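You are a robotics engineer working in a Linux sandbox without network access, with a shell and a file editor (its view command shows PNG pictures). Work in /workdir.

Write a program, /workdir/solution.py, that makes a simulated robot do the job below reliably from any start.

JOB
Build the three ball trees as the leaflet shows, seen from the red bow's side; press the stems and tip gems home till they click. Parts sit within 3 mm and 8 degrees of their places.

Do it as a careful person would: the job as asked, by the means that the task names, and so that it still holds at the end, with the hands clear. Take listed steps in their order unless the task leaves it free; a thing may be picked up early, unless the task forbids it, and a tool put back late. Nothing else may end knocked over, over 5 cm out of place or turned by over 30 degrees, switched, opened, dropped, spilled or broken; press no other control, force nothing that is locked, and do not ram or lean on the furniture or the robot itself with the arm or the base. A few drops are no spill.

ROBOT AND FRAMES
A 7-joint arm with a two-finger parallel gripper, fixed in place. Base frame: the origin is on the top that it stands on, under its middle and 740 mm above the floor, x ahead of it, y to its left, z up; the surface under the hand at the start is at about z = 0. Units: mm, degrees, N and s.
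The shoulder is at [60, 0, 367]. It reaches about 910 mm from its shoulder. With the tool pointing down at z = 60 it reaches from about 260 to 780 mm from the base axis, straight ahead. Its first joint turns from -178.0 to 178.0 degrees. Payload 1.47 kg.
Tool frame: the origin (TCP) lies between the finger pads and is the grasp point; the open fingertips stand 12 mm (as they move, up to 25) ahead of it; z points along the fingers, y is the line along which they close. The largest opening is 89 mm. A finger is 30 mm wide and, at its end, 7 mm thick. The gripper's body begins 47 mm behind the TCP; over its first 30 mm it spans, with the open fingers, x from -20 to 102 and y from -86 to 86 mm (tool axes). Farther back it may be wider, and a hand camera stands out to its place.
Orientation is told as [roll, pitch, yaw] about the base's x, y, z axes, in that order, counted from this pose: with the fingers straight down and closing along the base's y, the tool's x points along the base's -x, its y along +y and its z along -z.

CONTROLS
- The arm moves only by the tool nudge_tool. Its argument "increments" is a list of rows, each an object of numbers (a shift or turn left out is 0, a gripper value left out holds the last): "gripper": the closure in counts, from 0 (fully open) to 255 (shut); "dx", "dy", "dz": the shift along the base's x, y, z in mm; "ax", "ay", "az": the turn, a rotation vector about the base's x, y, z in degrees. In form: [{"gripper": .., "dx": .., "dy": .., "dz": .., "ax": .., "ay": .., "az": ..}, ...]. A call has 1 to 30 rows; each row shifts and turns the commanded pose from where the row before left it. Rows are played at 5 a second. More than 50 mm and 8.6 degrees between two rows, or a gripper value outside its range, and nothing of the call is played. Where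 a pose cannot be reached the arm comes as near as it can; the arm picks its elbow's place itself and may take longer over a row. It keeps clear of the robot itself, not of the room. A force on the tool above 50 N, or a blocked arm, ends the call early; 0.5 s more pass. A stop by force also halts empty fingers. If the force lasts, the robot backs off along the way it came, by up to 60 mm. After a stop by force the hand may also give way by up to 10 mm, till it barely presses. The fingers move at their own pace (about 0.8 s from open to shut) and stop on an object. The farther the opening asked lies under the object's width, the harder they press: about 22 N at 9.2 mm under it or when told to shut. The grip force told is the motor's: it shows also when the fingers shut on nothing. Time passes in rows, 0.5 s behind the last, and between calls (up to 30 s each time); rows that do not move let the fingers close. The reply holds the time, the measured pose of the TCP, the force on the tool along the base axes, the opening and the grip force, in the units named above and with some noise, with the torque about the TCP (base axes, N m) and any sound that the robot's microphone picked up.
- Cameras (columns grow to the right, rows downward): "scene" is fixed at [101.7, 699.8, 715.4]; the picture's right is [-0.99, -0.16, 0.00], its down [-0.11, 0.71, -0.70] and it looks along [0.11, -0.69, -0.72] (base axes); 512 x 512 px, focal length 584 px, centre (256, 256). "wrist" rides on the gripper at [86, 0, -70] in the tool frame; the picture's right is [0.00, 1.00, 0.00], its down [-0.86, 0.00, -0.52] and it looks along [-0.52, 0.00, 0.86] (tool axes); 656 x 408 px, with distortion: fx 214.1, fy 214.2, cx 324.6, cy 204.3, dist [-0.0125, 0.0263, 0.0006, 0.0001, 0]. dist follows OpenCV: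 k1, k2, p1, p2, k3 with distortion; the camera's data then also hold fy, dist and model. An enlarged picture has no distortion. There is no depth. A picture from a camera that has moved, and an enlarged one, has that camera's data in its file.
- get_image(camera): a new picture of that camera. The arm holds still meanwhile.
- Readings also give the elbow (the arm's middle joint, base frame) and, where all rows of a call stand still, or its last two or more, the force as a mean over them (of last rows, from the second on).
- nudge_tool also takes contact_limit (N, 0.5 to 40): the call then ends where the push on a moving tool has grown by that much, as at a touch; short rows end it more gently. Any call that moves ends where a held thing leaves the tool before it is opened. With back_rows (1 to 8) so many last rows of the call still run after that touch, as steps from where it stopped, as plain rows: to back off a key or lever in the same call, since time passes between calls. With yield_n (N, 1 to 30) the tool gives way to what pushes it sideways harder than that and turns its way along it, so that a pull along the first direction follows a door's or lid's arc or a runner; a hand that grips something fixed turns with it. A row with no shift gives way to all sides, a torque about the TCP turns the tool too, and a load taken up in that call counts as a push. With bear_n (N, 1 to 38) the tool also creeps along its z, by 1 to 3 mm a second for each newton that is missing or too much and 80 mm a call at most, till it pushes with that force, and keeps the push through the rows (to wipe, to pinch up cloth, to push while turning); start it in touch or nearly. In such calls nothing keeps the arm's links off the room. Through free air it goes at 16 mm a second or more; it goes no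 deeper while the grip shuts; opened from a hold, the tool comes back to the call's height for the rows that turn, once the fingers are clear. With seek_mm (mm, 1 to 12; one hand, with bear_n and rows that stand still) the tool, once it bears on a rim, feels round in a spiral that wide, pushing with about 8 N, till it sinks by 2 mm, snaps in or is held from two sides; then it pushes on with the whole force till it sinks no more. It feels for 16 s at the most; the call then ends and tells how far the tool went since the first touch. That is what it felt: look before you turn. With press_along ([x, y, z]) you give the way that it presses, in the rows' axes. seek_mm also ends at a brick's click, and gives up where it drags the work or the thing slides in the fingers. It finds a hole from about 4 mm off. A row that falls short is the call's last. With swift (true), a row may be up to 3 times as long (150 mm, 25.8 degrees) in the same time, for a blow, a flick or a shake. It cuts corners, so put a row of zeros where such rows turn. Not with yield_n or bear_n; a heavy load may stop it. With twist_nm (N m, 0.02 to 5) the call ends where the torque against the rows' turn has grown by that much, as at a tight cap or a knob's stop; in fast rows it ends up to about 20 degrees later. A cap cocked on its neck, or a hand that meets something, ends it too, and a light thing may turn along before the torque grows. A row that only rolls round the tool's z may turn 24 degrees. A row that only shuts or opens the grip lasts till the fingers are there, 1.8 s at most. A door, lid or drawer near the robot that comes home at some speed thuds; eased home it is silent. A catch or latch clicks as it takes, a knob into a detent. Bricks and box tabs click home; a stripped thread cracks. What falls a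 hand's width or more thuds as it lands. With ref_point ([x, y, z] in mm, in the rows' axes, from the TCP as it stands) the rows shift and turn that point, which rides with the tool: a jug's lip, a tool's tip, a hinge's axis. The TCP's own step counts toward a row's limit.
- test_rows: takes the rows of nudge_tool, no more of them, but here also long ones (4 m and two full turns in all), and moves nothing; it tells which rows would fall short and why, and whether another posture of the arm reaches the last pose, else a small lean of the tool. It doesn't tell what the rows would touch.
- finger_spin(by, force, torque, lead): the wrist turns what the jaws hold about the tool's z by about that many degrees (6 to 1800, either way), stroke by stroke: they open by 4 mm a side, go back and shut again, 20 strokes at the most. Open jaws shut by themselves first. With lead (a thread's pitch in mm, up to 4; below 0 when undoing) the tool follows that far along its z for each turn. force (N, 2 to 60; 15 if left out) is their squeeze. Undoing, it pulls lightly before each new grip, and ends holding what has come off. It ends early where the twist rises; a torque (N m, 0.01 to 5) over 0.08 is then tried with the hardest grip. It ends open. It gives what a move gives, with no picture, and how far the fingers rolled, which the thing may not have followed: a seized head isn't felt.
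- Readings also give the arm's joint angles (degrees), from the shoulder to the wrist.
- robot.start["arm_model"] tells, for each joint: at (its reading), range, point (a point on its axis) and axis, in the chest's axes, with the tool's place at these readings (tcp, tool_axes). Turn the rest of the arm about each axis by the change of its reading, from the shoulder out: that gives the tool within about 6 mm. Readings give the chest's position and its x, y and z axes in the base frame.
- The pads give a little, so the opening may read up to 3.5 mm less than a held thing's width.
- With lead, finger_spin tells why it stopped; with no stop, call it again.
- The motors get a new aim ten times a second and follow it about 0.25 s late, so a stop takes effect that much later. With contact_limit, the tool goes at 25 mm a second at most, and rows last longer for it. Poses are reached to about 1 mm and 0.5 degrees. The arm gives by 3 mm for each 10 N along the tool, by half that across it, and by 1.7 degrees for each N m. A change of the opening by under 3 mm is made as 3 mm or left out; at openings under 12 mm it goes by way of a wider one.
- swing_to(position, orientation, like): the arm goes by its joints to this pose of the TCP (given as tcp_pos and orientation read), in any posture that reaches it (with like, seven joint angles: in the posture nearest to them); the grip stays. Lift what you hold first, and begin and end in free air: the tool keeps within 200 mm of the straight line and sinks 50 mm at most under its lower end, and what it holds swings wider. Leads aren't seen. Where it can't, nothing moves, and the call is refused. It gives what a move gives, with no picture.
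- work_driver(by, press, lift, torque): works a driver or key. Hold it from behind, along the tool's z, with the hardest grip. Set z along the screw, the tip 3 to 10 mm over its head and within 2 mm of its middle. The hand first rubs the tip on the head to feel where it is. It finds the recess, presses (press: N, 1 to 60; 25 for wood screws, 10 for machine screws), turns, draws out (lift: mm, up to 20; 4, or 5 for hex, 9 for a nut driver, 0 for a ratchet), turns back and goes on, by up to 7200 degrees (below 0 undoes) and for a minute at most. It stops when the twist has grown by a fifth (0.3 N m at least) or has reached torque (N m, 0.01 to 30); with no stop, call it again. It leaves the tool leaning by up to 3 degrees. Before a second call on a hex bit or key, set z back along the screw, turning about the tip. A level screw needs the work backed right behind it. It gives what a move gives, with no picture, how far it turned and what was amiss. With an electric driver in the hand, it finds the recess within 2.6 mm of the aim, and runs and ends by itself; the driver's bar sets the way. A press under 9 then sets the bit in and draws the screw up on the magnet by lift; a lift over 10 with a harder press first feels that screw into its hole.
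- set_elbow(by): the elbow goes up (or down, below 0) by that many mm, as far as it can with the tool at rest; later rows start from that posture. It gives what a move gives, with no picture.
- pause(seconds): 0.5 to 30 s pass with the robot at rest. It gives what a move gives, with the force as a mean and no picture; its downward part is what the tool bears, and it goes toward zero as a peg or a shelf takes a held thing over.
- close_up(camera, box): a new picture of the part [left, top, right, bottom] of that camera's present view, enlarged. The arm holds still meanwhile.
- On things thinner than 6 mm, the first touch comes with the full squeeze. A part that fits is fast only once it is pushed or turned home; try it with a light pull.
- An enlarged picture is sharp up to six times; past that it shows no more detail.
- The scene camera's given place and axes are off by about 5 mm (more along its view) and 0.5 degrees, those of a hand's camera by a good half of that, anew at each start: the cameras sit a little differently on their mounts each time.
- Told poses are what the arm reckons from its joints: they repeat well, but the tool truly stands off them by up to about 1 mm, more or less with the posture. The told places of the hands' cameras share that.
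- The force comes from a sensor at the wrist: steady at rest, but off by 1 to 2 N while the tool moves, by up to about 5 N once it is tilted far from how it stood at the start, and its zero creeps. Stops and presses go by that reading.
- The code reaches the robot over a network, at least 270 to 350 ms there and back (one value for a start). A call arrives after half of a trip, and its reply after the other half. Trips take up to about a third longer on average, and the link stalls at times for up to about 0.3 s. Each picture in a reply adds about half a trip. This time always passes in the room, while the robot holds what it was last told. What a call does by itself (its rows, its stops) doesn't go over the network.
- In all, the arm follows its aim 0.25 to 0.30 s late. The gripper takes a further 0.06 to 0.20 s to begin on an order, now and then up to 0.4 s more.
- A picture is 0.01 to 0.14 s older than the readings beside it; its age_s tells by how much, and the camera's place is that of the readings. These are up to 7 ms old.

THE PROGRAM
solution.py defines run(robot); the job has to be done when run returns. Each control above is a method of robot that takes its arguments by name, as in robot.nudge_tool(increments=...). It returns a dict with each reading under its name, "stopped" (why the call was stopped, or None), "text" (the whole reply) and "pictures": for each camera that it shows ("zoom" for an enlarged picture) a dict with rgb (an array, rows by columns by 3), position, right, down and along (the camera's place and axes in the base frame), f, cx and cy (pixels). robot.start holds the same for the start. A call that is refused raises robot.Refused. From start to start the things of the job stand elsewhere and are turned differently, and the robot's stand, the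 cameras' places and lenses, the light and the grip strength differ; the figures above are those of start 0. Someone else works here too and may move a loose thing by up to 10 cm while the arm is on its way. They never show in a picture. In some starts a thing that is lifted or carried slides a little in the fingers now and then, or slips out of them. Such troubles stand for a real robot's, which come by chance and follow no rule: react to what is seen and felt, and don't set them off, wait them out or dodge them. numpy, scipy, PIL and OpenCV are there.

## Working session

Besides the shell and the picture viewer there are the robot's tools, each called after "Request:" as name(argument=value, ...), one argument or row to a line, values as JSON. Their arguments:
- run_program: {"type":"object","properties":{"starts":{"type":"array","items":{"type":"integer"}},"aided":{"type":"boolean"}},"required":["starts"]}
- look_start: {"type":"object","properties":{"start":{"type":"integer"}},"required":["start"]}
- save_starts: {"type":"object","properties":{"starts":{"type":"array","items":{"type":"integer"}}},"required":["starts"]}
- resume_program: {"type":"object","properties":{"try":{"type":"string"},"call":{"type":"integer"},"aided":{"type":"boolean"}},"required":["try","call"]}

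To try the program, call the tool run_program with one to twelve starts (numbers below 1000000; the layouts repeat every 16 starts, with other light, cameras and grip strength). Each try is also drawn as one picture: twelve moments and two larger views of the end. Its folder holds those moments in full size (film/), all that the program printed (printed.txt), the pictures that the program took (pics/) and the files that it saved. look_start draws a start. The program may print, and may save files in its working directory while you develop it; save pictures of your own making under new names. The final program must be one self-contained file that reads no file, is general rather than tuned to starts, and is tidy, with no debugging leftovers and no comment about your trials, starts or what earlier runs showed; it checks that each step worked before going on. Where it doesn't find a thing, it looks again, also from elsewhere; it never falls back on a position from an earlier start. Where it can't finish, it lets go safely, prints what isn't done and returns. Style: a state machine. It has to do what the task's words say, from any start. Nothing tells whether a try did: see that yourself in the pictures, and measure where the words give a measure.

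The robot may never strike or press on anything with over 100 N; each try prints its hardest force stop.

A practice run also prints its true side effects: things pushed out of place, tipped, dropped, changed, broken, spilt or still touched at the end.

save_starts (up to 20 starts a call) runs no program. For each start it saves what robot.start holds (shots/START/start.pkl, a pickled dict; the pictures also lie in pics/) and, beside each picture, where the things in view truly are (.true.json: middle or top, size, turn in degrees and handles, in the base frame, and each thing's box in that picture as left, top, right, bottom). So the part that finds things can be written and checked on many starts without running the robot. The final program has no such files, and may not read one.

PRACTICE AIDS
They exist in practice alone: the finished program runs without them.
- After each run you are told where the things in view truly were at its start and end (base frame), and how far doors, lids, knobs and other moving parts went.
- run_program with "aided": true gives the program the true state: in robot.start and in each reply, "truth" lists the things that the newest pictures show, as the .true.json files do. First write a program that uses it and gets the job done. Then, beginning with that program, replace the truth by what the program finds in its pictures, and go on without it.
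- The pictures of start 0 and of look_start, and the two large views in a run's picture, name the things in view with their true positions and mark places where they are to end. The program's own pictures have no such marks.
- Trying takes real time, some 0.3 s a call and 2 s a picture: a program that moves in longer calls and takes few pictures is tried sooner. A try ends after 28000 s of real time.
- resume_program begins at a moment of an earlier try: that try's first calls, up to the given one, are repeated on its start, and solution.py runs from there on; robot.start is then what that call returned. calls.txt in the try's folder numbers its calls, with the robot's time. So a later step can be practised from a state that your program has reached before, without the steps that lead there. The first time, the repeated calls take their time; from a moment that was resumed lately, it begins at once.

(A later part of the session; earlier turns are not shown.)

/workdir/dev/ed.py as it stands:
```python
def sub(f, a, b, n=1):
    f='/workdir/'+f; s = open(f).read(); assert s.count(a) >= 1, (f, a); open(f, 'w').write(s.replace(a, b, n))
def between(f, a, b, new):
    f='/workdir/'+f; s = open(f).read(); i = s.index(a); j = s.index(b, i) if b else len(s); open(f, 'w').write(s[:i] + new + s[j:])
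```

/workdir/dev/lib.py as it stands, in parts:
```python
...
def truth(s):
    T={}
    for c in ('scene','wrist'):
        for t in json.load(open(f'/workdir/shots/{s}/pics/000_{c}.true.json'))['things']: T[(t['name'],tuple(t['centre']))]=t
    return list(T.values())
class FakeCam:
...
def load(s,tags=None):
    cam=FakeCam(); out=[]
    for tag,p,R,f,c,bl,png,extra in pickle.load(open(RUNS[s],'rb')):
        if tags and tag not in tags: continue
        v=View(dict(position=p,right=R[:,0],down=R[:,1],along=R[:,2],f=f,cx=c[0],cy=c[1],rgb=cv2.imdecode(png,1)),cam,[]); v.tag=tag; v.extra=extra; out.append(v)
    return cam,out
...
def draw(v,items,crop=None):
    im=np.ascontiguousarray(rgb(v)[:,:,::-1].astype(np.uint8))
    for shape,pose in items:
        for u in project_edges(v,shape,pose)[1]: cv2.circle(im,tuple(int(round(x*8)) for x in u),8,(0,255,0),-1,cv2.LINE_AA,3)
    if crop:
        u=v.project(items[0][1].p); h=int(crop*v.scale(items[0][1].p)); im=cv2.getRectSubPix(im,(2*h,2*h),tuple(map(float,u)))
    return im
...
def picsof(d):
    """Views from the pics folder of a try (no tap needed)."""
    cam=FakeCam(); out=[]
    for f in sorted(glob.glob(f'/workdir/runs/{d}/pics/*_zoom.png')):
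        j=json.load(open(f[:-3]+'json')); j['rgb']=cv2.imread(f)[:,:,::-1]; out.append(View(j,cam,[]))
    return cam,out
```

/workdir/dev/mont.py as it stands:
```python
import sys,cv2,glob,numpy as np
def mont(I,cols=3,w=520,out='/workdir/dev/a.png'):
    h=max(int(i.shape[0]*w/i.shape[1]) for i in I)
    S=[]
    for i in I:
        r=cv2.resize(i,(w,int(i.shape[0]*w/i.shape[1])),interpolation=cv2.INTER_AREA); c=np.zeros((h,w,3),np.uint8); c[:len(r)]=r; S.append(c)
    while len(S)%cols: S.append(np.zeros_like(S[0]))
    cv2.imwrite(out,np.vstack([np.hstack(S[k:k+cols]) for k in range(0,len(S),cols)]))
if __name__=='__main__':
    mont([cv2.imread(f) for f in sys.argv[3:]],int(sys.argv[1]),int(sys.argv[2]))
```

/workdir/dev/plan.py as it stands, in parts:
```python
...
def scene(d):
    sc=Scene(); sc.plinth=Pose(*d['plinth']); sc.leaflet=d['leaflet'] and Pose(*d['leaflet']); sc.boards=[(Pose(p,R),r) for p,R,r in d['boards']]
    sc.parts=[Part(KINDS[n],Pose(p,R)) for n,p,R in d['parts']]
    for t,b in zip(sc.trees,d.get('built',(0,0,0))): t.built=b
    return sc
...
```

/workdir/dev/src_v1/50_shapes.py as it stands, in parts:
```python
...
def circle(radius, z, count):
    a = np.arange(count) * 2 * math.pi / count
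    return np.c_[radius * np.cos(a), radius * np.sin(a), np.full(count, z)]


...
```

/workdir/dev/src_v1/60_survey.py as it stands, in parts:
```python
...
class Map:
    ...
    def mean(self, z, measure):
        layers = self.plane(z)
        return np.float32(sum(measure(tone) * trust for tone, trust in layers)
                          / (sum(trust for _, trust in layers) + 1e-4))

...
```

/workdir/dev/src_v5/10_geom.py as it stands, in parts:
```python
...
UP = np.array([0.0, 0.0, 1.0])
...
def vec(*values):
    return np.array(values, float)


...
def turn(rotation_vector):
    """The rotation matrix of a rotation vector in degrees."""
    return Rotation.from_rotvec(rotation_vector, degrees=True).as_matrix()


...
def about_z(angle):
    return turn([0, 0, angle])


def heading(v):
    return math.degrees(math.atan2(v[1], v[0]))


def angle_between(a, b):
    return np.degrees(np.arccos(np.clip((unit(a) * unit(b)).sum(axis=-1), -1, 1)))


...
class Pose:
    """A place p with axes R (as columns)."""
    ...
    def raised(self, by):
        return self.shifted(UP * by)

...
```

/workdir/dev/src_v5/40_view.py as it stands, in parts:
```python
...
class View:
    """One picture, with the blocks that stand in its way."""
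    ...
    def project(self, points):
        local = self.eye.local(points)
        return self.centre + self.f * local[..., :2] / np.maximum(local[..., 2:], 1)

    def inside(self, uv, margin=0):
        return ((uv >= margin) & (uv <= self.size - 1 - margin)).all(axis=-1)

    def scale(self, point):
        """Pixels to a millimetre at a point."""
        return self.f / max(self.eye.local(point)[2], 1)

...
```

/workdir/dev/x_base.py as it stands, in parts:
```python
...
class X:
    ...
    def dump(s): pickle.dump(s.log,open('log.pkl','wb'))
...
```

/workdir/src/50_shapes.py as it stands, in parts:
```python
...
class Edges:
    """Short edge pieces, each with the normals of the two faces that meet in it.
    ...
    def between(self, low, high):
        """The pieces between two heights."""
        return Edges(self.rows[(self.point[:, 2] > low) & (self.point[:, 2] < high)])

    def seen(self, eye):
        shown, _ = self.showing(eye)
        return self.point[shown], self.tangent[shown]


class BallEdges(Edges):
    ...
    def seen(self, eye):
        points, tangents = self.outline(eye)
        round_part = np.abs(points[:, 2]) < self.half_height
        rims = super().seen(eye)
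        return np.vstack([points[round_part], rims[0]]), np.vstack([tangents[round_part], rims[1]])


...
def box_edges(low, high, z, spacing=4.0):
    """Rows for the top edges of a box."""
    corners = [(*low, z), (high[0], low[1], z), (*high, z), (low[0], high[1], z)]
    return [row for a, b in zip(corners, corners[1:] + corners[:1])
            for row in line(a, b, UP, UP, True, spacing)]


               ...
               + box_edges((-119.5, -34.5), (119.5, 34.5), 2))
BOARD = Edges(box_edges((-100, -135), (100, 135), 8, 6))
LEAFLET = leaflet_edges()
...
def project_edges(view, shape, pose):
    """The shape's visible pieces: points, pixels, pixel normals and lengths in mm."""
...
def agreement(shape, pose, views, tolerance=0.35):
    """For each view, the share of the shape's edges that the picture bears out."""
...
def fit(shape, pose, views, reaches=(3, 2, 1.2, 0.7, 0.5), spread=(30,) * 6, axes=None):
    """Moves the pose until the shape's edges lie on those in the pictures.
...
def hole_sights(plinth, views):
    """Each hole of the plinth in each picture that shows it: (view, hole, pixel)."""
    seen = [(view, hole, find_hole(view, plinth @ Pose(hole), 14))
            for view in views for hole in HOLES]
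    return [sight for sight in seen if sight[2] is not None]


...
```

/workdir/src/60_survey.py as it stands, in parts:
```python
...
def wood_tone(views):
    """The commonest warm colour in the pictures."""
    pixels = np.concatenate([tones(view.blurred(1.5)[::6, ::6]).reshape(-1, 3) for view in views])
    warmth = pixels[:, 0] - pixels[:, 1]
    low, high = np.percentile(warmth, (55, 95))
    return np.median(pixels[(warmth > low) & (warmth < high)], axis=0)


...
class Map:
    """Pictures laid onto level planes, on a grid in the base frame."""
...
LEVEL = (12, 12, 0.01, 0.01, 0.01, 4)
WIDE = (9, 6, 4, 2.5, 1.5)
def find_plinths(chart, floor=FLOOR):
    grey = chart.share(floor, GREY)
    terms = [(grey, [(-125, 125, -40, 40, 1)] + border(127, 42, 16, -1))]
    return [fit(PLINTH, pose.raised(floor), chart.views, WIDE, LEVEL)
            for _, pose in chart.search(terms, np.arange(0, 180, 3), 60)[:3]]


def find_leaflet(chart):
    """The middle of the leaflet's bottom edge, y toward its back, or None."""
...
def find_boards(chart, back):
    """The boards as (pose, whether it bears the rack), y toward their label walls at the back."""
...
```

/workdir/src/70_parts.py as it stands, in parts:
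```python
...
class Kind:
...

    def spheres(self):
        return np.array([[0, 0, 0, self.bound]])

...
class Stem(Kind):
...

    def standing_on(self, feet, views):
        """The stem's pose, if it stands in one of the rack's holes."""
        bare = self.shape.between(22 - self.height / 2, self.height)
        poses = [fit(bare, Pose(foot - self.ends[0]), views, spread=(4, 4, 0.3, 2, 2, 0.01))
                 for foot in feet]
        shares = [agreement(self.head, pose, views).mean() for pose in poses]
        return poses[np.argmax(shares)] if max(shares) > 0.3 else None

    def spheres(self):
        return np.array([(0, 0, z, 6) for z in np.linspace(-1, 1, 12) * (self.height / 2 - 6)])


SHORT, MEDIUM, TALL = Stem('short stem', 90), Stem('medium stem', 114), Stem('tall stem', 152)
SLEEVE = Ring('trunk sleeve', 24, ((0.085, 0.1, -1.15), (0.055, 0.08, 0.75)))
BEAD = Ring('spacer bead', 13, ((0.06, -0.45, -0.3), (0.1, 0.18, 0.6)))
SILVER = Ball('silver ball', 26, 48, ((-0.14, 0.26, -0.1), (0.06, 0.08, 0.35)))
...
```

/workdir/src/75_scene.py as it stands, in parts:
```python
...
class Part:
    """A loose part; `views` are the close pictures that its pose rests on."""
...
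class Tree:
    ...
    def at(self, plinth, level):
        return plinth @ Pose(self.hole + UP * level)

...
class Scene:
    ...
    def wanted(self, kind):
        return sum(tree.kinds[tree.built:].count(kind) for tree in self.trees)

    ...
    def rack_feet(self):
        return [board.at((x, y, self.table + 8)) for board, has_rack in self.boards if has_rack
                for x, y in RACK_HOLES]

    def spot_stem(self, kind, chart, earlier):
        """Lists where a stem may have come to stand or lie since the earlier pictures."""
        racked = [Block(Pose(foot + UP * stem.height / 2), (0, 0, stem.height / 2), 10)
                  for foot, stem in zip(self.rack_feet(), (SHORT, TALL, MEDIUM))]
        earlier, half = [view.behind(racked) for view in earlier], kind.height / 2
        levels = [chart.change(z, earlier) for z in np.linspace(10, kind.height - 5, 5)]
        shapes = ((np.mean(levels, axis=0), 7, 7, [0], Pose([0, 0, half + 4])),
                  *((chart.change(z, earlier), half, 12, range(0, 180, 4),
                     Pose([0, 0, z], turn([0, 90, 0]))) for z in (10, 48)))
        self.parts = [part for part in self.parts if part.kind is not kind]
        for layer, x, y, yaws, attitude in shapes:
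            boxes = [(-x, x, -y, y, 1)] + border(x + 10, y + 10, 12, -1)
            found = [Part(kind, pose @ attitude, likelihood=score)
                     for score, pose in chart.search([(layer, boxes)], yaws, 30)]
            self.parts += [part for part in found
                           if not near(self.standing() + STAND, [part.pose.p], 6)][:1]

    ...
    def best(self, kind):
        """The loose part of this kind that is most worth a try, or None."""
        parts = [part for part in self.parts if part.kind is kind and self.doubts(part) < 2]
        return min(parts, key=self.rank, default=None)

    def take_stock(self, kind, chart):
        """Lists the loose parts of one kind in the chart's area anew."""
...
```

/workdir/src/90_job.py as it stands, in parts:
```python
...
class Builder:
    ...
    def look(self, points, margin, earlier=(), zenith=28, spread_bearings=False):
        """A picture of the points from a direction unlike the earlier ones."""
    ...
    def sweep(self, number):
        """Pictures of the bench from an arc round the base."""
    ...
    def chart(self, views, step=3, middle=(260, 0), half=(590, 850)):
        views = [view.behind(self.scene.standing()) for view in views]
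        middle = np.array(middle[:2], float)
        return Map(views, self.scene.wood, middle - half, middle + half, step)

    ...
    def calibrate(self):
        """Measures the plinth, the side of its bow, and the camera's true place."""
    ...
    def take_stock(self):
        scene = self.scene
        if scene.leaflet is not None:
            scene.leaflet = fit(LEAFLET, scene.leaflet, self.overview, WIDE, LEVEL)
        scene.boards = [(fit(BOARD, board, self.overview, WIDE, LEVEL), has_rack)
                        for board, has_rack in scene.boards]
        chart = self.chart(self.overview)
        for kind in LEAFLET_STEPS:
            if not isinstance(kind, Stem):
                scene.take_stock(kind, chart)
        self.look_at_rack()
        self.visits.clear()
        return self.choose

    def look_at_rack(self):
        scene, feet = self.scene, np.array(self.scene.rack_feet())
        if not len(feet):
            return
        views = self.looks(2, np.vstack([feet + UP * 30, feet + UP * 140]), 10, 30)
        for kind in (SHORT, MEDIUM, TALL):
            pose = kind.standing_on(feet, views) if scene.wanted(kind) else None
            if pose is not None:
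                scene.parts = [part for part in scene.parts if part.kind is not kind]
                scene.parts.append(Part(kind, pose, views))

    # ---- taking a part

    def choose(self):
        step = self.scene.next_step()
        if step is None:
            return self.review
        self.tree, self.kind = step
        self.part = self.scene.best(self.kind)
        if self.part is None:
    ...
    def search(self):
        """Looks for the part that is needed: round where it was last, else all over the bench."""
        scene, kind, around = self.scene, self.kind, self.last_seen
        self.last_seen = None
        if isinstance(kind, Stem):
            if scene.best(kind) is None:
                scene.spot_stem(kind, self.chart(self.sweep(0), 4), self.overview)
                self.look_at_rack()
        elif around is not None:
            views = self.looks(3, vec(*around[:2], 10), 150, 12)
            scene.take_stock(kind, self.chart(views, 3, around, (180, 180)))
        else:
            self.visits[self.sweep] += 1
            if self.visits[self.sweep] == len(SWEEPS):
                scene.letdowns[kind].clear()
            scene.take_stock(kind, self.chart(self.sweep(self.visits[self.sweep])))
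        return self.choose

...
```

View /workdir/dev/a.png

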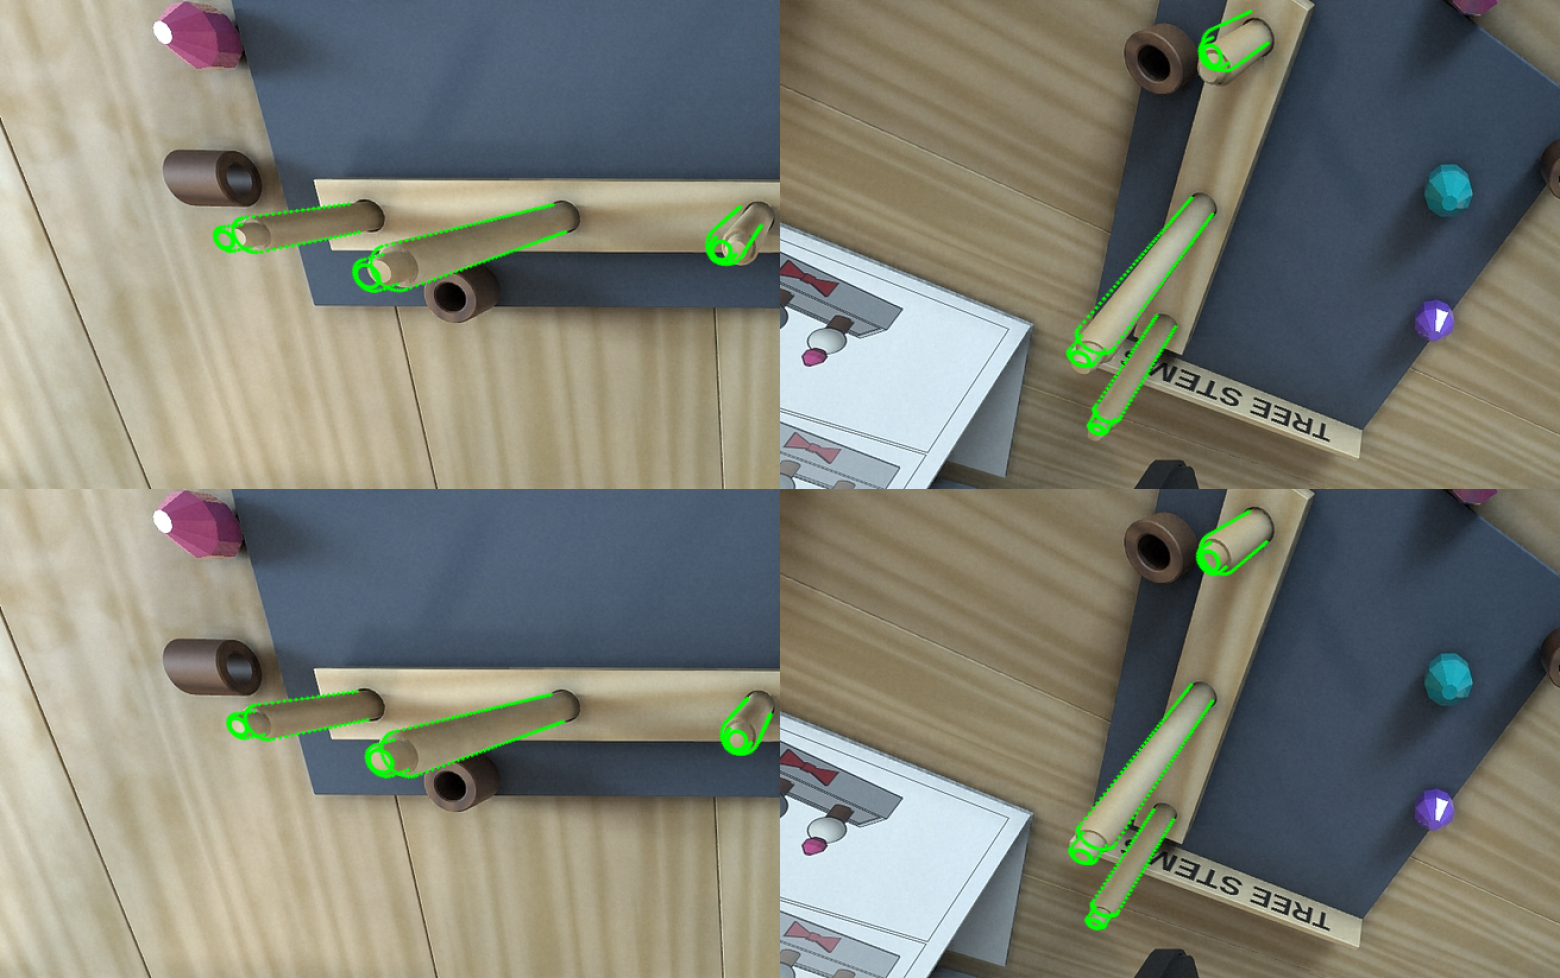

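```bash
cd /workdir/dev; cat > rack_eval.py <<'EOF'
from lib import *
import os
def stems(s):
    T={t['name']:vec(*t['centre']) for t in truth(s%16) if t['name'].endswith(' stem')}; return T
NEW=Edges(box_edges((-100,-135),(100,129),8,6))
data=[]
for f in sorted(glob.glob('/workdir/runs/0[12]*/log.pkl')):
    d=os.path.dirname(f); n=int(d.split('/')[-1][:3]); s=int(d.split('start')[1])
    if n<16 or not os.path.exists(d+'/states.pkl'): continue
    try: L=pickle.load(open(f,'rb')); S=pickle.load(open(d+'/states.pkl','rb'))
    except Exception: continue
    O=[x for x in L if x[0]=='survey']; R=[x for x in L if x[0]=='look_at_rack'][:2]
    st=[x for k,x in S if k=='take_stock']
    if len(R)<2 or not st: continue
    data.append(dict(s=s,O=O,R=R,st=st[0]))
pickle.dump(data,open('racks.pkl','wb')); print(len(data),[d['s'] for d in data])
EOF
timeout 500 python rack_eval.py
cat > t.py <<'EOF'
from lib import *
NEW=Edges(box_edges((-100,-135),(100,129),8,6))
def views(X,corr):
    cam=FakeCam(); cam.correction=Pose(*corr)
    return [View(dict(position=p,right=R[:,0],down=R[:,1],along=R[:,2],f=f,cx=c[0],cy=c[1],rgb=cv2.imdecode(png,1)),cam,[]) for tag,p,R,f,c,_,png,e in X]
for d in pickle.load(open('racks.pkl','rb')):
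    corr=d['R'][0][7]['corr']; O=views(d['O'],corr); T={t['name']:vec(*t['centre']) for t in truth(d['s']%16)}
    b=[Pose(p,R) for p,R,r in d['st']['boards'] if r][0]; table=d['st']['plinth'][0][2]-42
    out=[]
    for shape,z in ((BOARD,0),(NEW,0),(NEW,table)):
        x=fit(shape,b.raised(z),O,WIDE,LEVEL); out.append((x.at((55,0,0))-T['tall stem'])[:2].round(1))
    print(d['s'],round(table,1),*out)
EOF
timeout 500 python t.py
```

```text
36 [0, 1, 2, 15, 4, 5, 6, 19, 27, 19, 27, 19, 27, 10, 12, 13, 14, 7, 8, 9, 1600, 1606, 1611, 1612, 1615, 70001, 70005, 35, 40, 41, 45, 50, 62, 44, 51, 59]
0 0.7 [-0.2  0.4] [-0.   0.3] [0.1 0.2]
1 1.1 [-0.9 -1.5] [-0.7 -1.5] [-0.7 -1.1]
2 0.7 [ 0.2 -1.8] [ 0.5 -1.9] [ 0.6 -1.5]
15 0.4 [1.3 0. ] [2.2 0.1] [ 2. -0.]
4 0.8 [-1.7 -0.1] [-1.6 -0. ] [-1.7 -0.3]
5 1.3 [-1.3 -1.4] [-1.  -1.5] [-1.  -1.2]
6 1.0 [-1.2 -3.2] [-1.2 -3.2] [-1.5 -3.4]
19 1.0 [-0.3  0.2] [0.  0.2] [-0.2  0.2]
27 1.5 [-1.7 -1. ] [-1.2 -1.6] [-1.5 -1.6]
19 0.9 [-0.5  0.4] [-0.1  0.3] [-0.3  0.4]
27 1.5 [-1.8 -0.9] [-1.2 -1.6] [-1.6 -1.5]
19 1.0 [-0.6  0.1] [-0.1  0.2] [-0.3  0.3]
27 1.5 [-1.6 -1. ] [-1.1 -1.6] [-1.5 -1.6]
10 1.2 [-0.5 -1.8] [ 0.  -1.8] [-0.1 -2. ]
12 1.3 [-2.1 -1.3] [-2.1 -1.3] [-2.4 -1.5]
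13 1.4 [-1.7 -1.3] [-1.7 -1.1] [-2.3 -1.7]
14 0.9 [-1.1 -0.6] [-1.2 -0.5] [-1.4 -0.4]
7 1.0 [ 0.8 -1.1] [ 1.  -1.1] [ 1.  -0.3]
8 0.9 [ 0.9 -1.1] [ 1.  -1.2] [ 0.9 -1.3]
9 1.1 [-0.  -1.6] [-0.  -1.6] [ 0.  -1.5]
1600 1.0 [-0.5 -0.3] [-0.4 -0.3] [-0.3 -0.4]
1606 1.6 [-0.2 -2.4] [ 0.1 -2.2] [-0.4 -2.7]
1611 1.0 [-1.7 -0.8] [-1.1 -1.5] [-1.2 -1.2]
1612 -0.1 [-0.3 -1.1] [-0.2 -1. ] [-0.2 -1. ]
1615 1.2 [-1.8 -0.9] [-2.3 -1. ] [-3.  -0.7]
70001 1.1 [ 0.2 -1.5] [ 0.5 -1.6] [ 0.5 -1.5]
70005 1.3 [ 0.5 -2.2] [ 0.7 -2.2] [ 0.6 -1.9]
35 0.7 [-0.7 -0.4] [-0.6 -0.3] [-0.8 -0.6]
40 0.2 [-1. -1.] [-1.3 -0.9] [-1.3 -0.9]
41 1.3 [ 0.7 -0.6] [ 0.6 -0.6] [ 0.8 -0.6]
45 0.7 [-0.2 -1.1] [-0.1 -1.1] [-0.  -1.1]
50 1.0 [-0.1 -0.7] [ 0.2 -0.8] [ 0.  -0.6]
62 1.0 [ 0.2 -0.8] [ 0.4 -0.8] [0.4 0.3]
44 1.5 [-1.1 -1.8] [-0.9 -1.8] [-0.9 -1.9]
51 1.4 [ 0.7 -1.2] [ 0.9 -1.2] [ 1.  -0.9]
59 -0.8 [ 0.8 -0.1] [ 1.4 -0.2] [ 1.6 -0.1]
```

```bash
cd /workdir/dev; cat > t.py <<'EOF'
from lib import *
NEW=Edges(box_edges((-100,-135),(100,129),8,6))
cam,V=picsof('025_start6009'); O=V[:11]
cam.correction=Pose([1.95,3.67,-3.25],turn([-0.08,0.32,-0.24]))
b=Pose([264.74,487.34,0],about_z(-89.54))
for shape,z in ((BOARD,0),(NEW,0),(NEW,1.6)):
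    x=fit(shape,b.raised(z),O,WIDE,LEVEL); print(x.p,heading(x.R[:,0]),agreement(shape,x,O[1:5],1).round(2), fit(shape,x,V[17:19],WIDE,LEVEL).p)
EOF
timeout 500 python t.py
```

```text
[263.41 489.34   0.  ] -90.06783306475954 [0.38 0.48 0.76 0.95] [264.96 489.98   0.  ]
[269.15 489.32   0.  ] -90.06161556325014 [0.6  0.64 0.83 0.97] [268.61 489.98   0.  ]
[269.  489.1   1.6] -90.0210645131059 [0.65 0.74 0.84 0.79] [269.63 490.11   1.6 ]
```

```bash
cd /workdir/dev; cat > /tmp/e.py <<'EOF'
import sys; sys.path.insert(0,'/workdir/dev')
from ed import *
sub('src/50_shapes.py',"box_edges((-100, -135), (100, 135), 8, 6)","box_edges((-100, -135), (100, 129), 8, 6)")
between('src/70_parts.py','    def standing_on(self, feet, views):','    def spheres(self):\n        return np.array([(0, 0, z, 6)','''    def standing_on(self, feet, views):
        """The stem's pose, if it stands in one of the rack's holes or near one."""
        bare = self.shape.between(22 - self.height / 2, self.height)
        shifts = np.vstack([UP * 0, circle(4, 0, 6), circle(8, 0, 10)]) - self.ends[0]
        poses = [fit(bare, Pose(foot + shift), views, spread=(4, 4, 0.5, 2, 2, 0.01))
                 for foot in feet for shift in shifts]
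        shares = [min(agreement(shape, pose, views).mean() for shape in (self.head, bare))
                  for pose in poses]
        return poses[np.argmax(shares)], max(shares)

''')
EOF
python3 /tmp/e.py
cat > t.py <<'EOF'
from lib import *
def views(X,corr):
    cam=FakeCam(); cam.correction=Pose(*corr)
    return [View(dict(position=p,right=R[:,0],down=R[:,1],along=R[:,2],f=f,cx=c[0],cy=c[1],rgb=cv2.imdecode(png,1)),cam,[]) for tag,p,R,f,c,_,png,e in X]
rng=np.random.default_rng(0); seen=set()
for d in pickle.load(open('racks.pkl','rb')):
    if d['s'] in seen: continue
    seen.add(d['s'])
    corr=d['R'][0][7]['corr']; R=views(d['R'],corr); T={t['name']:vec(*t['centre']) for t in truth(d['s']%16)}
    table=d['st']['plinth'][0][2]-42
    off=circle(7,0,36)[rng.integers(36)]
    feet=np.array([(*T[k.name][:2],table+8) for k in (SHORT,TALL,MEDIUM)])+off
    out=[]; t0=time.time()
    for i,k in enumerate((SHORT,TALL,MEDIUM)):
        p,sh=k.standing_on(feet[i:i+1],R); _,wrong=k.standing_on(np.delete(feet,i,0),R)
        out.append(f"{(p.p-T[k.name]).round(1)} {angle_between(p.axis,UP):.1f} {sh:.2f}/{wrong:.2f}")
    print(d['s'],' | '.join(out),round(time.time()-t0,1),flush=True)
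EOF
timeout 570 python t.py
```

```text
0 [0.3 0.8 0.5] 0.1 0.59/0.36 | [0.3 1.  0.5] 0.2 0.44/0.37 | [1.5 0.1 0.8] 0.6 0.56/0.28 1.5
1 [-0.4  0.7  1.3] 0.1 0.54/0.32 | [-0.6 -0.   0.7] 0.2 0.56/0.26 | [-0.6  0.2  1.3] 0.2 0.59/0.27 1.5
2 [ 0.4 -0.7  0.6] 0.2 0.52/0.28 | [ 0.9 -0.8  0.5] 0.1 0.53/0.23 | [ 0.6 -0.8  1. ] 0.3 0.53/0.26 1.5
15 [0.8 0.5 0.4] 0.4 0.52/0.29 | [1.3 0.1 0.5] 0.1 0.51/0.22 | [1.5 0.  0.6] 0.0 0.42/0.27 1.5
4 [-1.1  0.1  1.1] 0.1 0.51/0.34 | [-1.4  0.3  0.7] 0.4 0.59/0.31 | [-0.6 -0.6  1. ] 0.8 0.53/0.30 1.5
5 [-1.2 -0.1  1.5] 0.1 0.50/0.26 | [-1.1  0.   1.1] 0.2 0.60/0.26 | [-0.8 -0.   1.4] 0.2 0.62/0.19 1.5
6 [-0.8 -1.2  1. ] 0.2 0.57/0.30 | [-0.8 -1.2  0.5] 0.2 0.55/0.26 | [-0.3 -1.5  0.9] 0.6 0.51/0.22 1.5
19 [-0.4  0.3  1. ] 0.3 0.47/0.25 | [-0.2  0.4  1.2] 0.3 0.55/0.15 | [-0.6  0.7  1.3] 0.1 0.52/0.18 1.5
27 [ 0.1 -0.3  1.6] 0.1 0.57/0.21 | [0.1 0.4 1.4] 0.4 0.50/0.23 | [-0.2 -0.1  1.8] 0.2 0.46/0.24 1.5
10 [-0.1 -2.6  1.3] 1.3 0.43/0.23 | [ 0.6 -0.2  1.5] 0.1 0.59/0.19 | [ 0.7 -0.3  1.5] 0.1 0.49/0.34 1.5
12 [-1.1 -0.3  1.5] 0.1 0.55/0.26 | [-1.4  0.1  1. ] 0.6 0.57/0.30 | [-0.5 -1.   1.4] 1.0 0.49/0.17 1.5
13 [-1.9 -0.2  1.3] 0.3 0.47/0.23 | [-2.1  0.2  1. ] 0.4 0.50/0.24 | [-1.7  0.4  1.2] 0.1 0.47/0.27 1.5
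14 [-0.6  0.5  1.1] 0.1 0.49/0.19 | [-0.5  0.5  0.6] 0.2 0.50/0.16 | [-0.9  0.7  1. ] 0.2 0.44/0.28 1.5
7 [1.  0.6 1. ] 0.2 0.55/0.25 | [1.2 0.5 0.8] 0.0 0.56/0.24 | [1.3 0.4 0.9] 0.5 0.49/0.24 1.5
8 [0.9 0.2 1.1] 0.2 0.57/0.26 | [1.  0.3 0.7] 0.2 0.61/0.26 | [0.7 0.2 1.2] 0.2 0.51/0.24 1.5
9 [-0.2 -0.3  1.4] 0.3 0.64/0.31 | [ 0.1 -0.3  0.9] 0.3 0.60/0.20 | [-0.1 -0.3  1.3] 0.0 0.53/0.31 1.5
1600 [-0.1 -0.   1. ] 0.2 0.57/0.38 | [-0.7  0.5  0.8] 0.7 0.53/0.24 | [ 1.  -1.1  1.1] 1.2 0.49/0.19 1.5
1606 [ 0.6 -0.2  1.8] 0.3 0.57/0.25 | [ 1.1 -0.3  1.7] 0.1 0.49/0.26 | [ 0.4 -0.1  1.6] 0.1 0.47/0.24 1.5
1611 [-0.  -0.9  1.2] 0.2 0.55/0.22 | [0.5 0.  0.8] 0.4 0.56/0.17 | [ 0.6 -0.6  1.2] 0.1 0.50/0.15 1.5
1612 [ 0.4 -0.9  0.1] 0.2 0.51/0.32 | [ 0.  -0.7 -0.2] 0.1 0.61/0.24 | [ 0.2 -1.1  0.3] 0.4 0.65/0.22 1.5
1615 [ 1.7 -1.3  1.2] 0.9 0.28/0.23 | [-0.6  1.   1.3] 0.7 0.56/0.21 | [-0.6 -0.3  1.2] 0.3 0.36/0.23 1.5
70001 [0.9 0.5 1.2] 0.1 0.57/0.29 | [ 1.  -0.3  0.8] 0.2 0.59/0.28 | [ 0.9 -0.2  1.3] 0.2 0.60/0.23 1.5
70005 [ 0.3 -1.   1.3] 0.6 0.49/0.25 | [ 0.3 -0.8  1.1] 0.2 0.55/0.23 | [ 0.4 -0.9  1.5] 0.1 0.56/0.20 1.5
35 [-0.9 -0.3  1. ] 0.3 0.42/0.28 | [-1.4 -0.1  0.6] 0.2 0.57/0.15 | [-1.2 -0.1  0.9] 0.1 0.51/0.18 1.5
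40 [-2.8  1.4  0.2] 1.1 0.51/0.24 | [-0.9  1.3  0.3] 0.4 0.55/0.22 | [-0.1  1.1  0.2] 0.6 0.53/0.22 1.5
41 [1.  0.5 1.6] 0.5 0.61/0.25 | [0.9 0.4 1.1] 0.2 0.60/0.22 | [0.8 0.3 1.7] 0.1 0.66/0.30 1.6
45 [0.5 0.3 0.8] 0.2 0.54/0.30 | [0.8 0.4 0.5] 0.2 0.60/0.30 | [0.5 0.2 0.9] 0.3 0.55/0.25 1.6
50 [0.6 0.5 1.2] 0.2 0.51/0.25 | [0.9 0.5 0.8] 0.1 0.52/0.20 | [0.7 0.6 1.3] 0.1 0.46/0.28 1.6
62 [ 1.1 -0.2  1.1] 0.8 0.50/0.18 | [0.5 0.3 0.9] 0.2 0.58/0.24 | [0.5 0.3 1.3] 0.1 0.50/0.30 1.6
44 [-0.  -1.2  1.7] 0.2 0.54/0.25 | [-0.  -1.2  1.4] 0.1 0.62/0.30 | [-0.5 -1.   1.7] 0.2 0.57/0.17 1.6
51 [0.7 0.  1.5] 0.3 0.67/0.23 | [ 1.  -0.2  1.2] 0.1 0.63/0.18 | [ 0.9 -0.2  1.9] 0.1 0.56/0.21 1.5
59 [ 1.5  1.  -0.3] 0.4 0.49/0.28 | [ 1.5 -0.4 -0.4] 0.6 0.55/0.24 | [ 1.9  0.  -0.6] 0.1 0.35/0.26 1.6
```

```bash
cd /workdir/dev; cat > t.py <<'EOF'
from lib import *
def views(X,corr):
    cam=FakeCam(); cam.correction=Pose(*corr)
    return [View(dict(position=p,right=R[:,0],down=R[:,1],along=R[:,2],f=f,cx=c[0],cy=c[1],rgb=cv2.imdecode(png,1)),cam,[]) for tag,p,R,f,c,_,png,e in X]
rng=np.random.default_rng(0); seen=set(); rows=[]
for d in pickle.load(open('racks.pkl','rb')):
    if d['s'] in seen: continue
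    seen.add(d['s'])
    corr=d['R'][0][7]['corr']; R=views(d['R'],corr); T={t['name']:vec(*t['centre']) for t in truth(d['s']%16)}
    table=d['st']['plinth'][0][2]-42
    off=circle(5,0,36)[rng.integers(36)]
    feet=np.array([(*T[k.name][:2],table+8) for k in (SHORT,TALL,MEDIUM)])+off
    for i,k in enumerate((SHORT,TALL,MEDIUM)):
        bare = k.shape.between(22 - k.height / 2, k.height)
        shifts = np.vstack([UP * 0, circle(4, 0, 6), circle(8, 0, 10)]) - k.ends[0]
        for j,foot in enumerate(feet):
            for sh in shifts:
                p=fit(bare, Pose(foot + sh), R, spread=(4, 4, 0.5, 2, 2, 0.01))
                m=[[agreement(s,p,R,t) for s in (k.head,bare)] for t in (0.35,0.6,1.0)]
                vis=[[project_edges(v,s,p)[3].sum() for v in R] for s in (k.head,bare)]
                rows.append((d['s'],i,j,np.linalg.norm((p.at((0,0,k.height/2-10))-T[k.name])[:2]),np.array(m),np.array(vis)))
    if d['s'] in (1615,59): 
        mont([draw(v,[(k.shape,k.standing_on(feet,R)[0]) for k in (SHORT,TALL,MEDIUM)]) for v in R],2,780,f'/workdir/dev/{"a" if d["s"]==1615 else "b"}.png')
pickle.dump(rows,open('/tmp/rows.pkl','wb'))
EOF
timeout 570 python t.py; cat > t2.py <<'EOF'
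import pickle,numpy as np,collections
np.set_printoptions(precision=2,suppress=True,linewidth=170)
rows=pickle.load(open('/tmp/rows.pkl','rb'))
for t in range(3):
  for name,f in (('min',lambda m:m.mean(1).min()),('head',lambda m:m[0].mean()),('mean',lambda m:m.mean())):
    G=collections.defaultdict(list)
    for s,i,j,e,m,v in rows: G[s,i,j].append((f(m[t]),e))
    good=np.array([max(v) for k,v in G.items() if k[1]==k[2]]); bad=np.array([max(v)[0] for k,v in G.items() if k[1]!=k[2]])
    marg=[max(G[s,i,i])[0]-max(max(G[s,i,j])[0] for j in range(3) if j!=i) for s,i,j in G if i==j]
    print(t,name,np.sort(good[:,0])[:5],np.sort(bad)[-5:],np.sort(marg)[:4],np.sort(good[:,1])[-4:])
EOF
python t2.py; python -c "
import cv2,numpy as np; cv2.imwrite('a.png',np.vstack([cv2.imread('a.png'),cv2.imread('b.png')]))"
```

```text
0 min [0.35 0.4  0.41 0.42 0.44] [0.34 0.35 0.38 0.4  0.4 ] [0.09 0.11 0.11 0.15] [1.79 1.8  2.07 2.61]
0 head [0.35 0.4  0.41 0.42 0.44] [0.35 0.38 0.4  0.41 0.49] [0.09 0.1  0.11 0.11] [1.79 1.8  2.07 2.61]
0 mean [0.43 0.44 0.46 0.48 0.49] [0.38 0.39 0.39 0.41 0.47] [0.1  0.11 0.12 0.13] [1.72 1.79 2.07 2.61]
1 min [0.45 0.48 0.52 0.54 0.54] [0.42 0.42 0.46 0.46 0.47] [0.13 0.16 0.16 0.18] [1.79 1.8  2.07 2.61]
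1 head [0.45 0.48 0.52 0.54 0.54] [0.46 0.46 0.46 0.48 0.56] [0.12 0.13 0.15 0.16] [1.79 1.8  2.07 2.61]
1 mean [0.48 0.55 0.56 0.56 0.59] [0.45 0.46 0.46 0.48 0.52] [0.12 0.13 0.16 0.18] [1.72 1.79 2.07 2.61]
2 min [0.56 0.63 0.64 0.64 0.65] [0.51 0.52 0.52 0.58 0.58] [0.15 0.16 0.16 0.17] [1.72 1.79 2.07 2.61]
2 head [0.56 0.63 0.64 0.64 0.65] [0.55 0.58 0.58 0.59 0.62] [0.14 0.15 0.16 0.16] [1.72 1.79 2.07 2.61]
2 mean [0.59 0.66 0.67 0.67 0.69] [0.54 0.55 0.56 0.58 0.59] [0.15 0.16 0.17 0.18] [1.72 1.79 2.07 2.61]
```

View /workdir/dev/a.png

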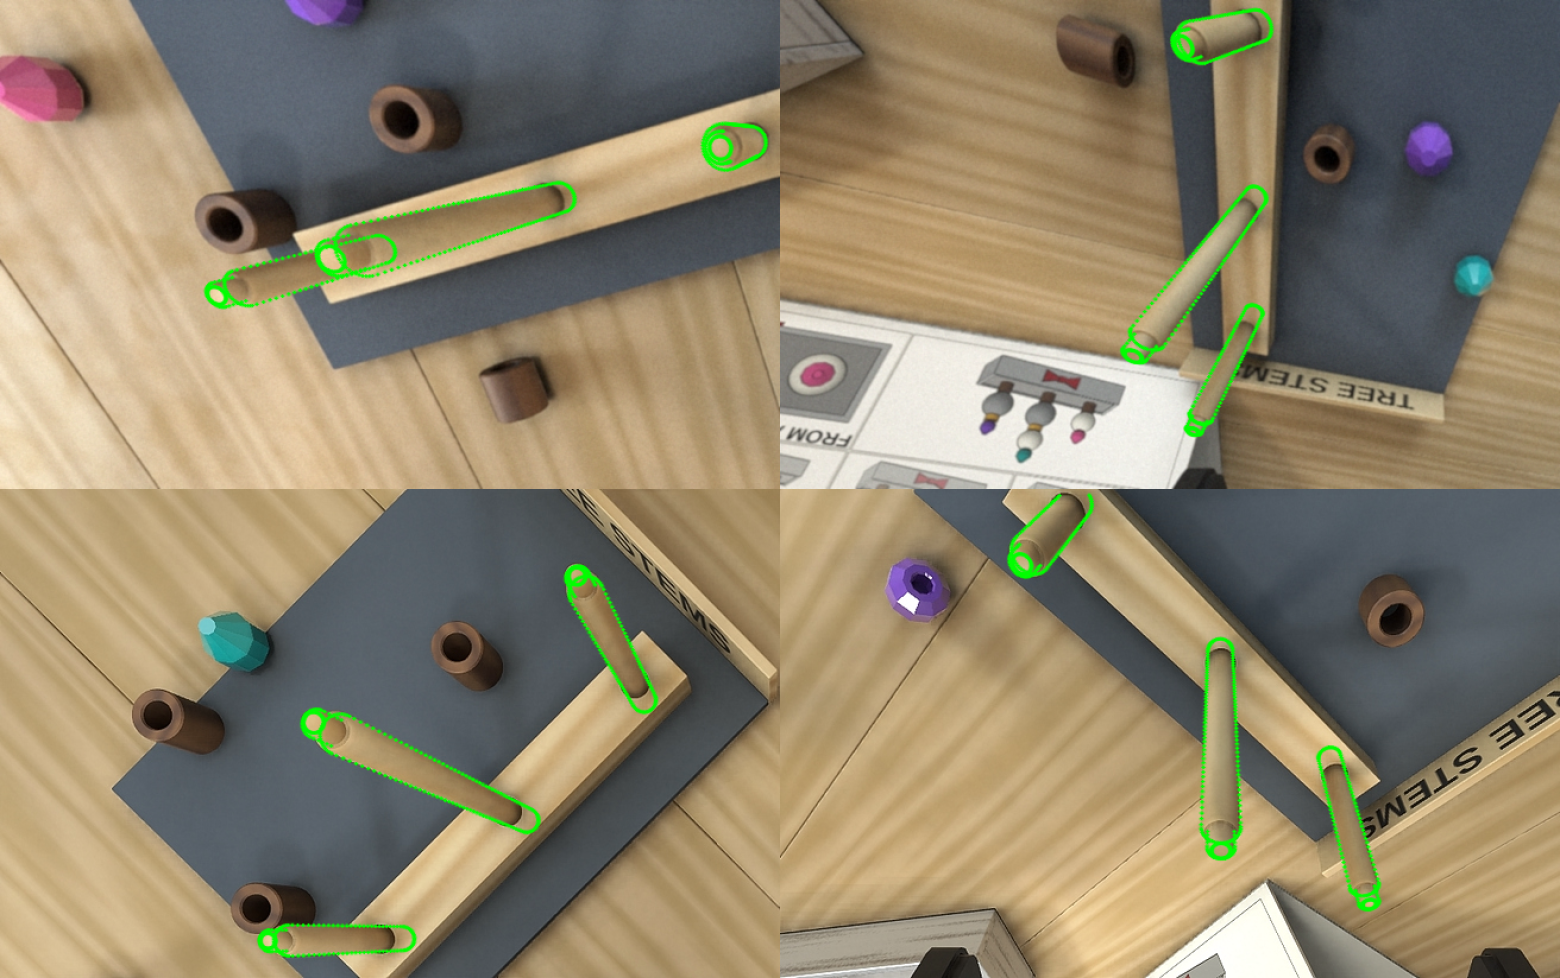

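```bash
cd /workdir/dev; cat >> t2.py <<'EOF'
G=collections.defaultdict(list)
for s,i,j,e,m,v in rows: G[s,i,j].append(m[1].mean(1).min())
print('per hole',np.sort([max(G[s,j,j])-max(max(G[s,i,j]) for i in range(3) if i!=j) for s,i,j in G if i==j])[:8])
EOF
python t2.py | tail -1
cat > /tmp/e.py <<'EOF'
import sys; sys.path.insert(0,'/workdir/dev')
from ed import *
between('src/70_parts.py','    def standing_on(self, feet, views):','    def spheres(self):\n        return np.array([(0, 0, z, 6)','''    def standing_on(self, foot, views):
        """The stem's likeliest pose in a hole of the rack, and how well it is borne out."""
        bare = self.shape.between(22 - self.height / 2, self.height)
        shifts = np.vstack([UP * 0, circle(4, 0, 6), circle(8, 0, 10)]) - self.ends[0]
        poses = [fit(bare, Pose(foot + shift), views, spread=(4, 4, 0.5, 2, 2, 0.01))
                 for shift in shifts]
        shares = [min(agreement(shape, pose, views, 0.6).mean() for shape in (self.head, bare))
                  for pose in poses]
        return poses[np.argmax(shares)], max(shares)

''')
sub('src/70_parts.py',"""Stem('tall stem', 152)
""","""Stem('tall stem', 152)
STEMS = (SHORT, MEDIUM, TALL)
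""")
sub('src/75_scene.py','''    def spot_stem(self, kind, chart, earlier):
''','''    def spot_racked(self, views):
        """Lists the stems in the rack anew; True if all that are still wanted are there."""
        found = []
        for foot in self.rack_feet():
            fits = {kind: kind.standing_on(foot, views) for kind in STEMS}
            kind = max(fits, key=lambda stem: fits[stem][1])
            pose, support = fits[kind]
            if support > 0.43 and self.wanted(kind):
                found.append(Part(kind, pose, views, support))
        kinds = {part.kind for part in found}
        self.parts = [part for part in self.parts if part.kind not in kinds] + found
        return len(kinds) == sum(map(self.wanted, STEMS))

    def spot_stem(self, kind, chart, earlier):
''')
between('src/90_job.py','    def look_at_rack(self):','    # ---- taking a part','''    def look_at_rack(self):
        feet, views = np.array(self.scene.rack_feet()), []
        while len(feet) and len(views) < 4:
            views.append(self.look(np.vstack([feet + UP * 30, feet + UP * 140]), 10, views, 30,
                                   spread_bearings=True))
            if len(views) > 1 and self.scene.spot_racked(views[-3:]):
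                break

''')
sub('src/90_job.py','''            if scene.best(kind) is None:
                scene.spot_stem(kind, self.chart(self.sweep(0), 4), self.overview)
                self.look_at_rack()
''','''            if scene.best(kind) is None:
                self.look_at_rack()
            if scene.best(kind) is None:
                scene.spot_stem(kind, self.chart(self.sweep(0), 4), self.overview)
''')
sub('src/90_job.py','''            if not isinstance(kind, Stem):
                scene.take_stock(kind, chart)''','''            if kind not in STEMS:
                scene.take_stock(kind, chart)''')
EOF
python3 /tmp/e.py
cat > t.py <<'EOF'
from lib import *
# scores at holes that are empty (after the stems have gone), from any later picture that shows the rack
for d,first in (('025_start6009',60),('025_start7002',40),('025_start5000',40),('025_start2002',40),('025_start4007',40),('025_start3012',40)):
    cam,V=picsof(d); O=V[:11]; wood=wood_tone(O); chart=Map(O,wood,vec(260,0)-(590,850),vec(260,0)+(590,850),4)
    L=find_leaflet(chart); B=find_boards(chart,L.R[:,1]); G=find_plinths(chart); P=calibrate(cam,G[0],hole_sights(G[0],V[11:17]))
    sc=Scene(); sc.plinth=P; sc.boards=[(fit(BOARD,b,O,WIDE,LEVEL),r) for b,r in B]
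    print(d,sc.spot_racked(V[17:19]),[(p.kind.name,p.pose.p.round(),round(p.likelihood,2)) for p in sc.parts])
    for foot in sc.rack_feet():
        W=[v for v in V[first:] if v.inside(v.project(np.array([foot+UP*25,foot+UP*90])),5).all() and v.scale(foot)>1.2]
        print('   empty',len(W),[[round(k.standing_on(foot,W[i:i+2])[1],2) for k in STEMS] for i in range(0,min(len(W)-1,6),2)])
    del V
EOF
timeout 570 python t.py | sed 's/np.float64//g'
```

```text
per hole [0.07 0.12 0.13 0.14 0.16 0.17 0.17 0.18]
025_start6009 False []
   empty 18 [[(0.31), (0.19), (0.19)], [(0.17), (0.1), (0.09)], [(0.34), (0.16), (0.13)]]
   empty 28 [[(0.22), (0.28), (0.4)], [(0.24), (0.23), (0.48)], [(0.3), (0.28), (0.21)]]
   empty 21 [[(0.43), (0.3), (0.0)], [(0.38), (0.49), (0.08)], [(0.35), (0.21), (0.2)]]
025_start7002 True [('short stem', array([234., 484.,  54.]), (0.67)), ('tall stem', array([318., 485.,  85.]), (0.75)), ('medium stem', array([403., 485.,  66.]), (0.62))]
   empty 3 [[(0.36), (0.33), (0.23)]]
   empty 1 []
   empty 1 []
025_start5000 True [('short stem', array([184., 485.,  52.]), (0.69)), ('tall stem', array([269., 485.,  83.]), (0.67)), ('medium stem', array([354., 485.,  64.]), (0.63))]
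   empty 0 []
   empty 1 []
   empty 3 [[(0.21), (0.07), (0.0)]]
025_start2002 True [('short stem', array([232., 434.,  54.]), (0.58)), ('tall stem', array([317., 435.,  85.]), (0.58)), ('medium stem', array([402., 435.,  66.]), (0.5))]
   empty 1 []
   empty 1 []
   empty 0 []
025_start4007 True [('short stem', array([233., 435.,  53.]), (0.6)), ('tall stem', array([318., 436.,  84.]), (0.67)), ('medium stem', array([404., 435.,  65.]), (0.69))]
   empty 0 []
   empty 0 []
   empty 0 []
025_start3012 True [('short stem', array([233., 385.,  54.]), (0.59)), ('tall stem', array([318., 385.,  85.]), (0.74)), ('medium stem', array([403., 385.,  66.]), (0.73))]
   empty 0 []
   empty 1 []
   empty 3 [[(0.21), (0.16), (0.02)]]
```

```bash
cd /workdir/dev; cat > t.py <<'EOF'
from lib import *
cam,V=picsof('025_start6009'); O=V[:11]; wood=wood_tone(O); chart=Map(O,wood,vec(260,0)-(590,850),vec(260,0)+(590,850),4)
L=find_leaflet(chart); B=find_boards(chart,L.R[:,1]); G=find_plinths(chart); P=calibrate(cam,G[0],hole_sights(G[0],V[11:17]))
sc=Scene(); sc.plinth=P; sc.boards=[(fit(BOARD,b,O,WIDE,LEVEL),r) for b,r in B]
print([(b.p,heading(b.R[:,0]),r) for b,r in B+sc.boards],P.p,sc.rack_feet())
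for foot in sc.rack_feet():
    print([(p.p,round(s,2)) for p,s in [k.standing_on(foot,V[17:19]) for k in STEMS]])
EOF
timeout 570 python t.py | sed 's/np.float64//g'
```

```text
[(array([ 268.89, -242.37,   -0.  ]), -83.54910716025661, np.False_), (array([258.48, 486.12,  -0.  ]), -90.24546113924289, np.True_), (array([ 271.98, -246.7 ,    0.  ]), -83.39254287395174, np.False_), (array([256.44, 489.32,  -0.  ]), -90.0741352596957, np.True_)] [276.29 129.58  43.65] [array([171.37, 434.43,   9.66]), array([256.37, 434.32,   9.65]), array([341.37, 434.21,   9.64])]
[(array([180.82, 434.84,  54.65]), (0.34)), (array([178.34, 439.18,  66.6 ]), (0.35)), (array([169.54, 438.06,  85.69]), (0.31))]
[(array([258.9 , 426.59,  54.63]), (0.25)), (array([255.14, 426.83,  66.64]), (0.33)), (array([266.99, 434.61,  85.63]), (0.35))]
[(array([338.19, 426.12,  54.75]), (0.33)), (array([349.97, 435.28,  66.64]), (0.43)), (array([344.65, 441.3 ,  85.65]), (0.28))]
```

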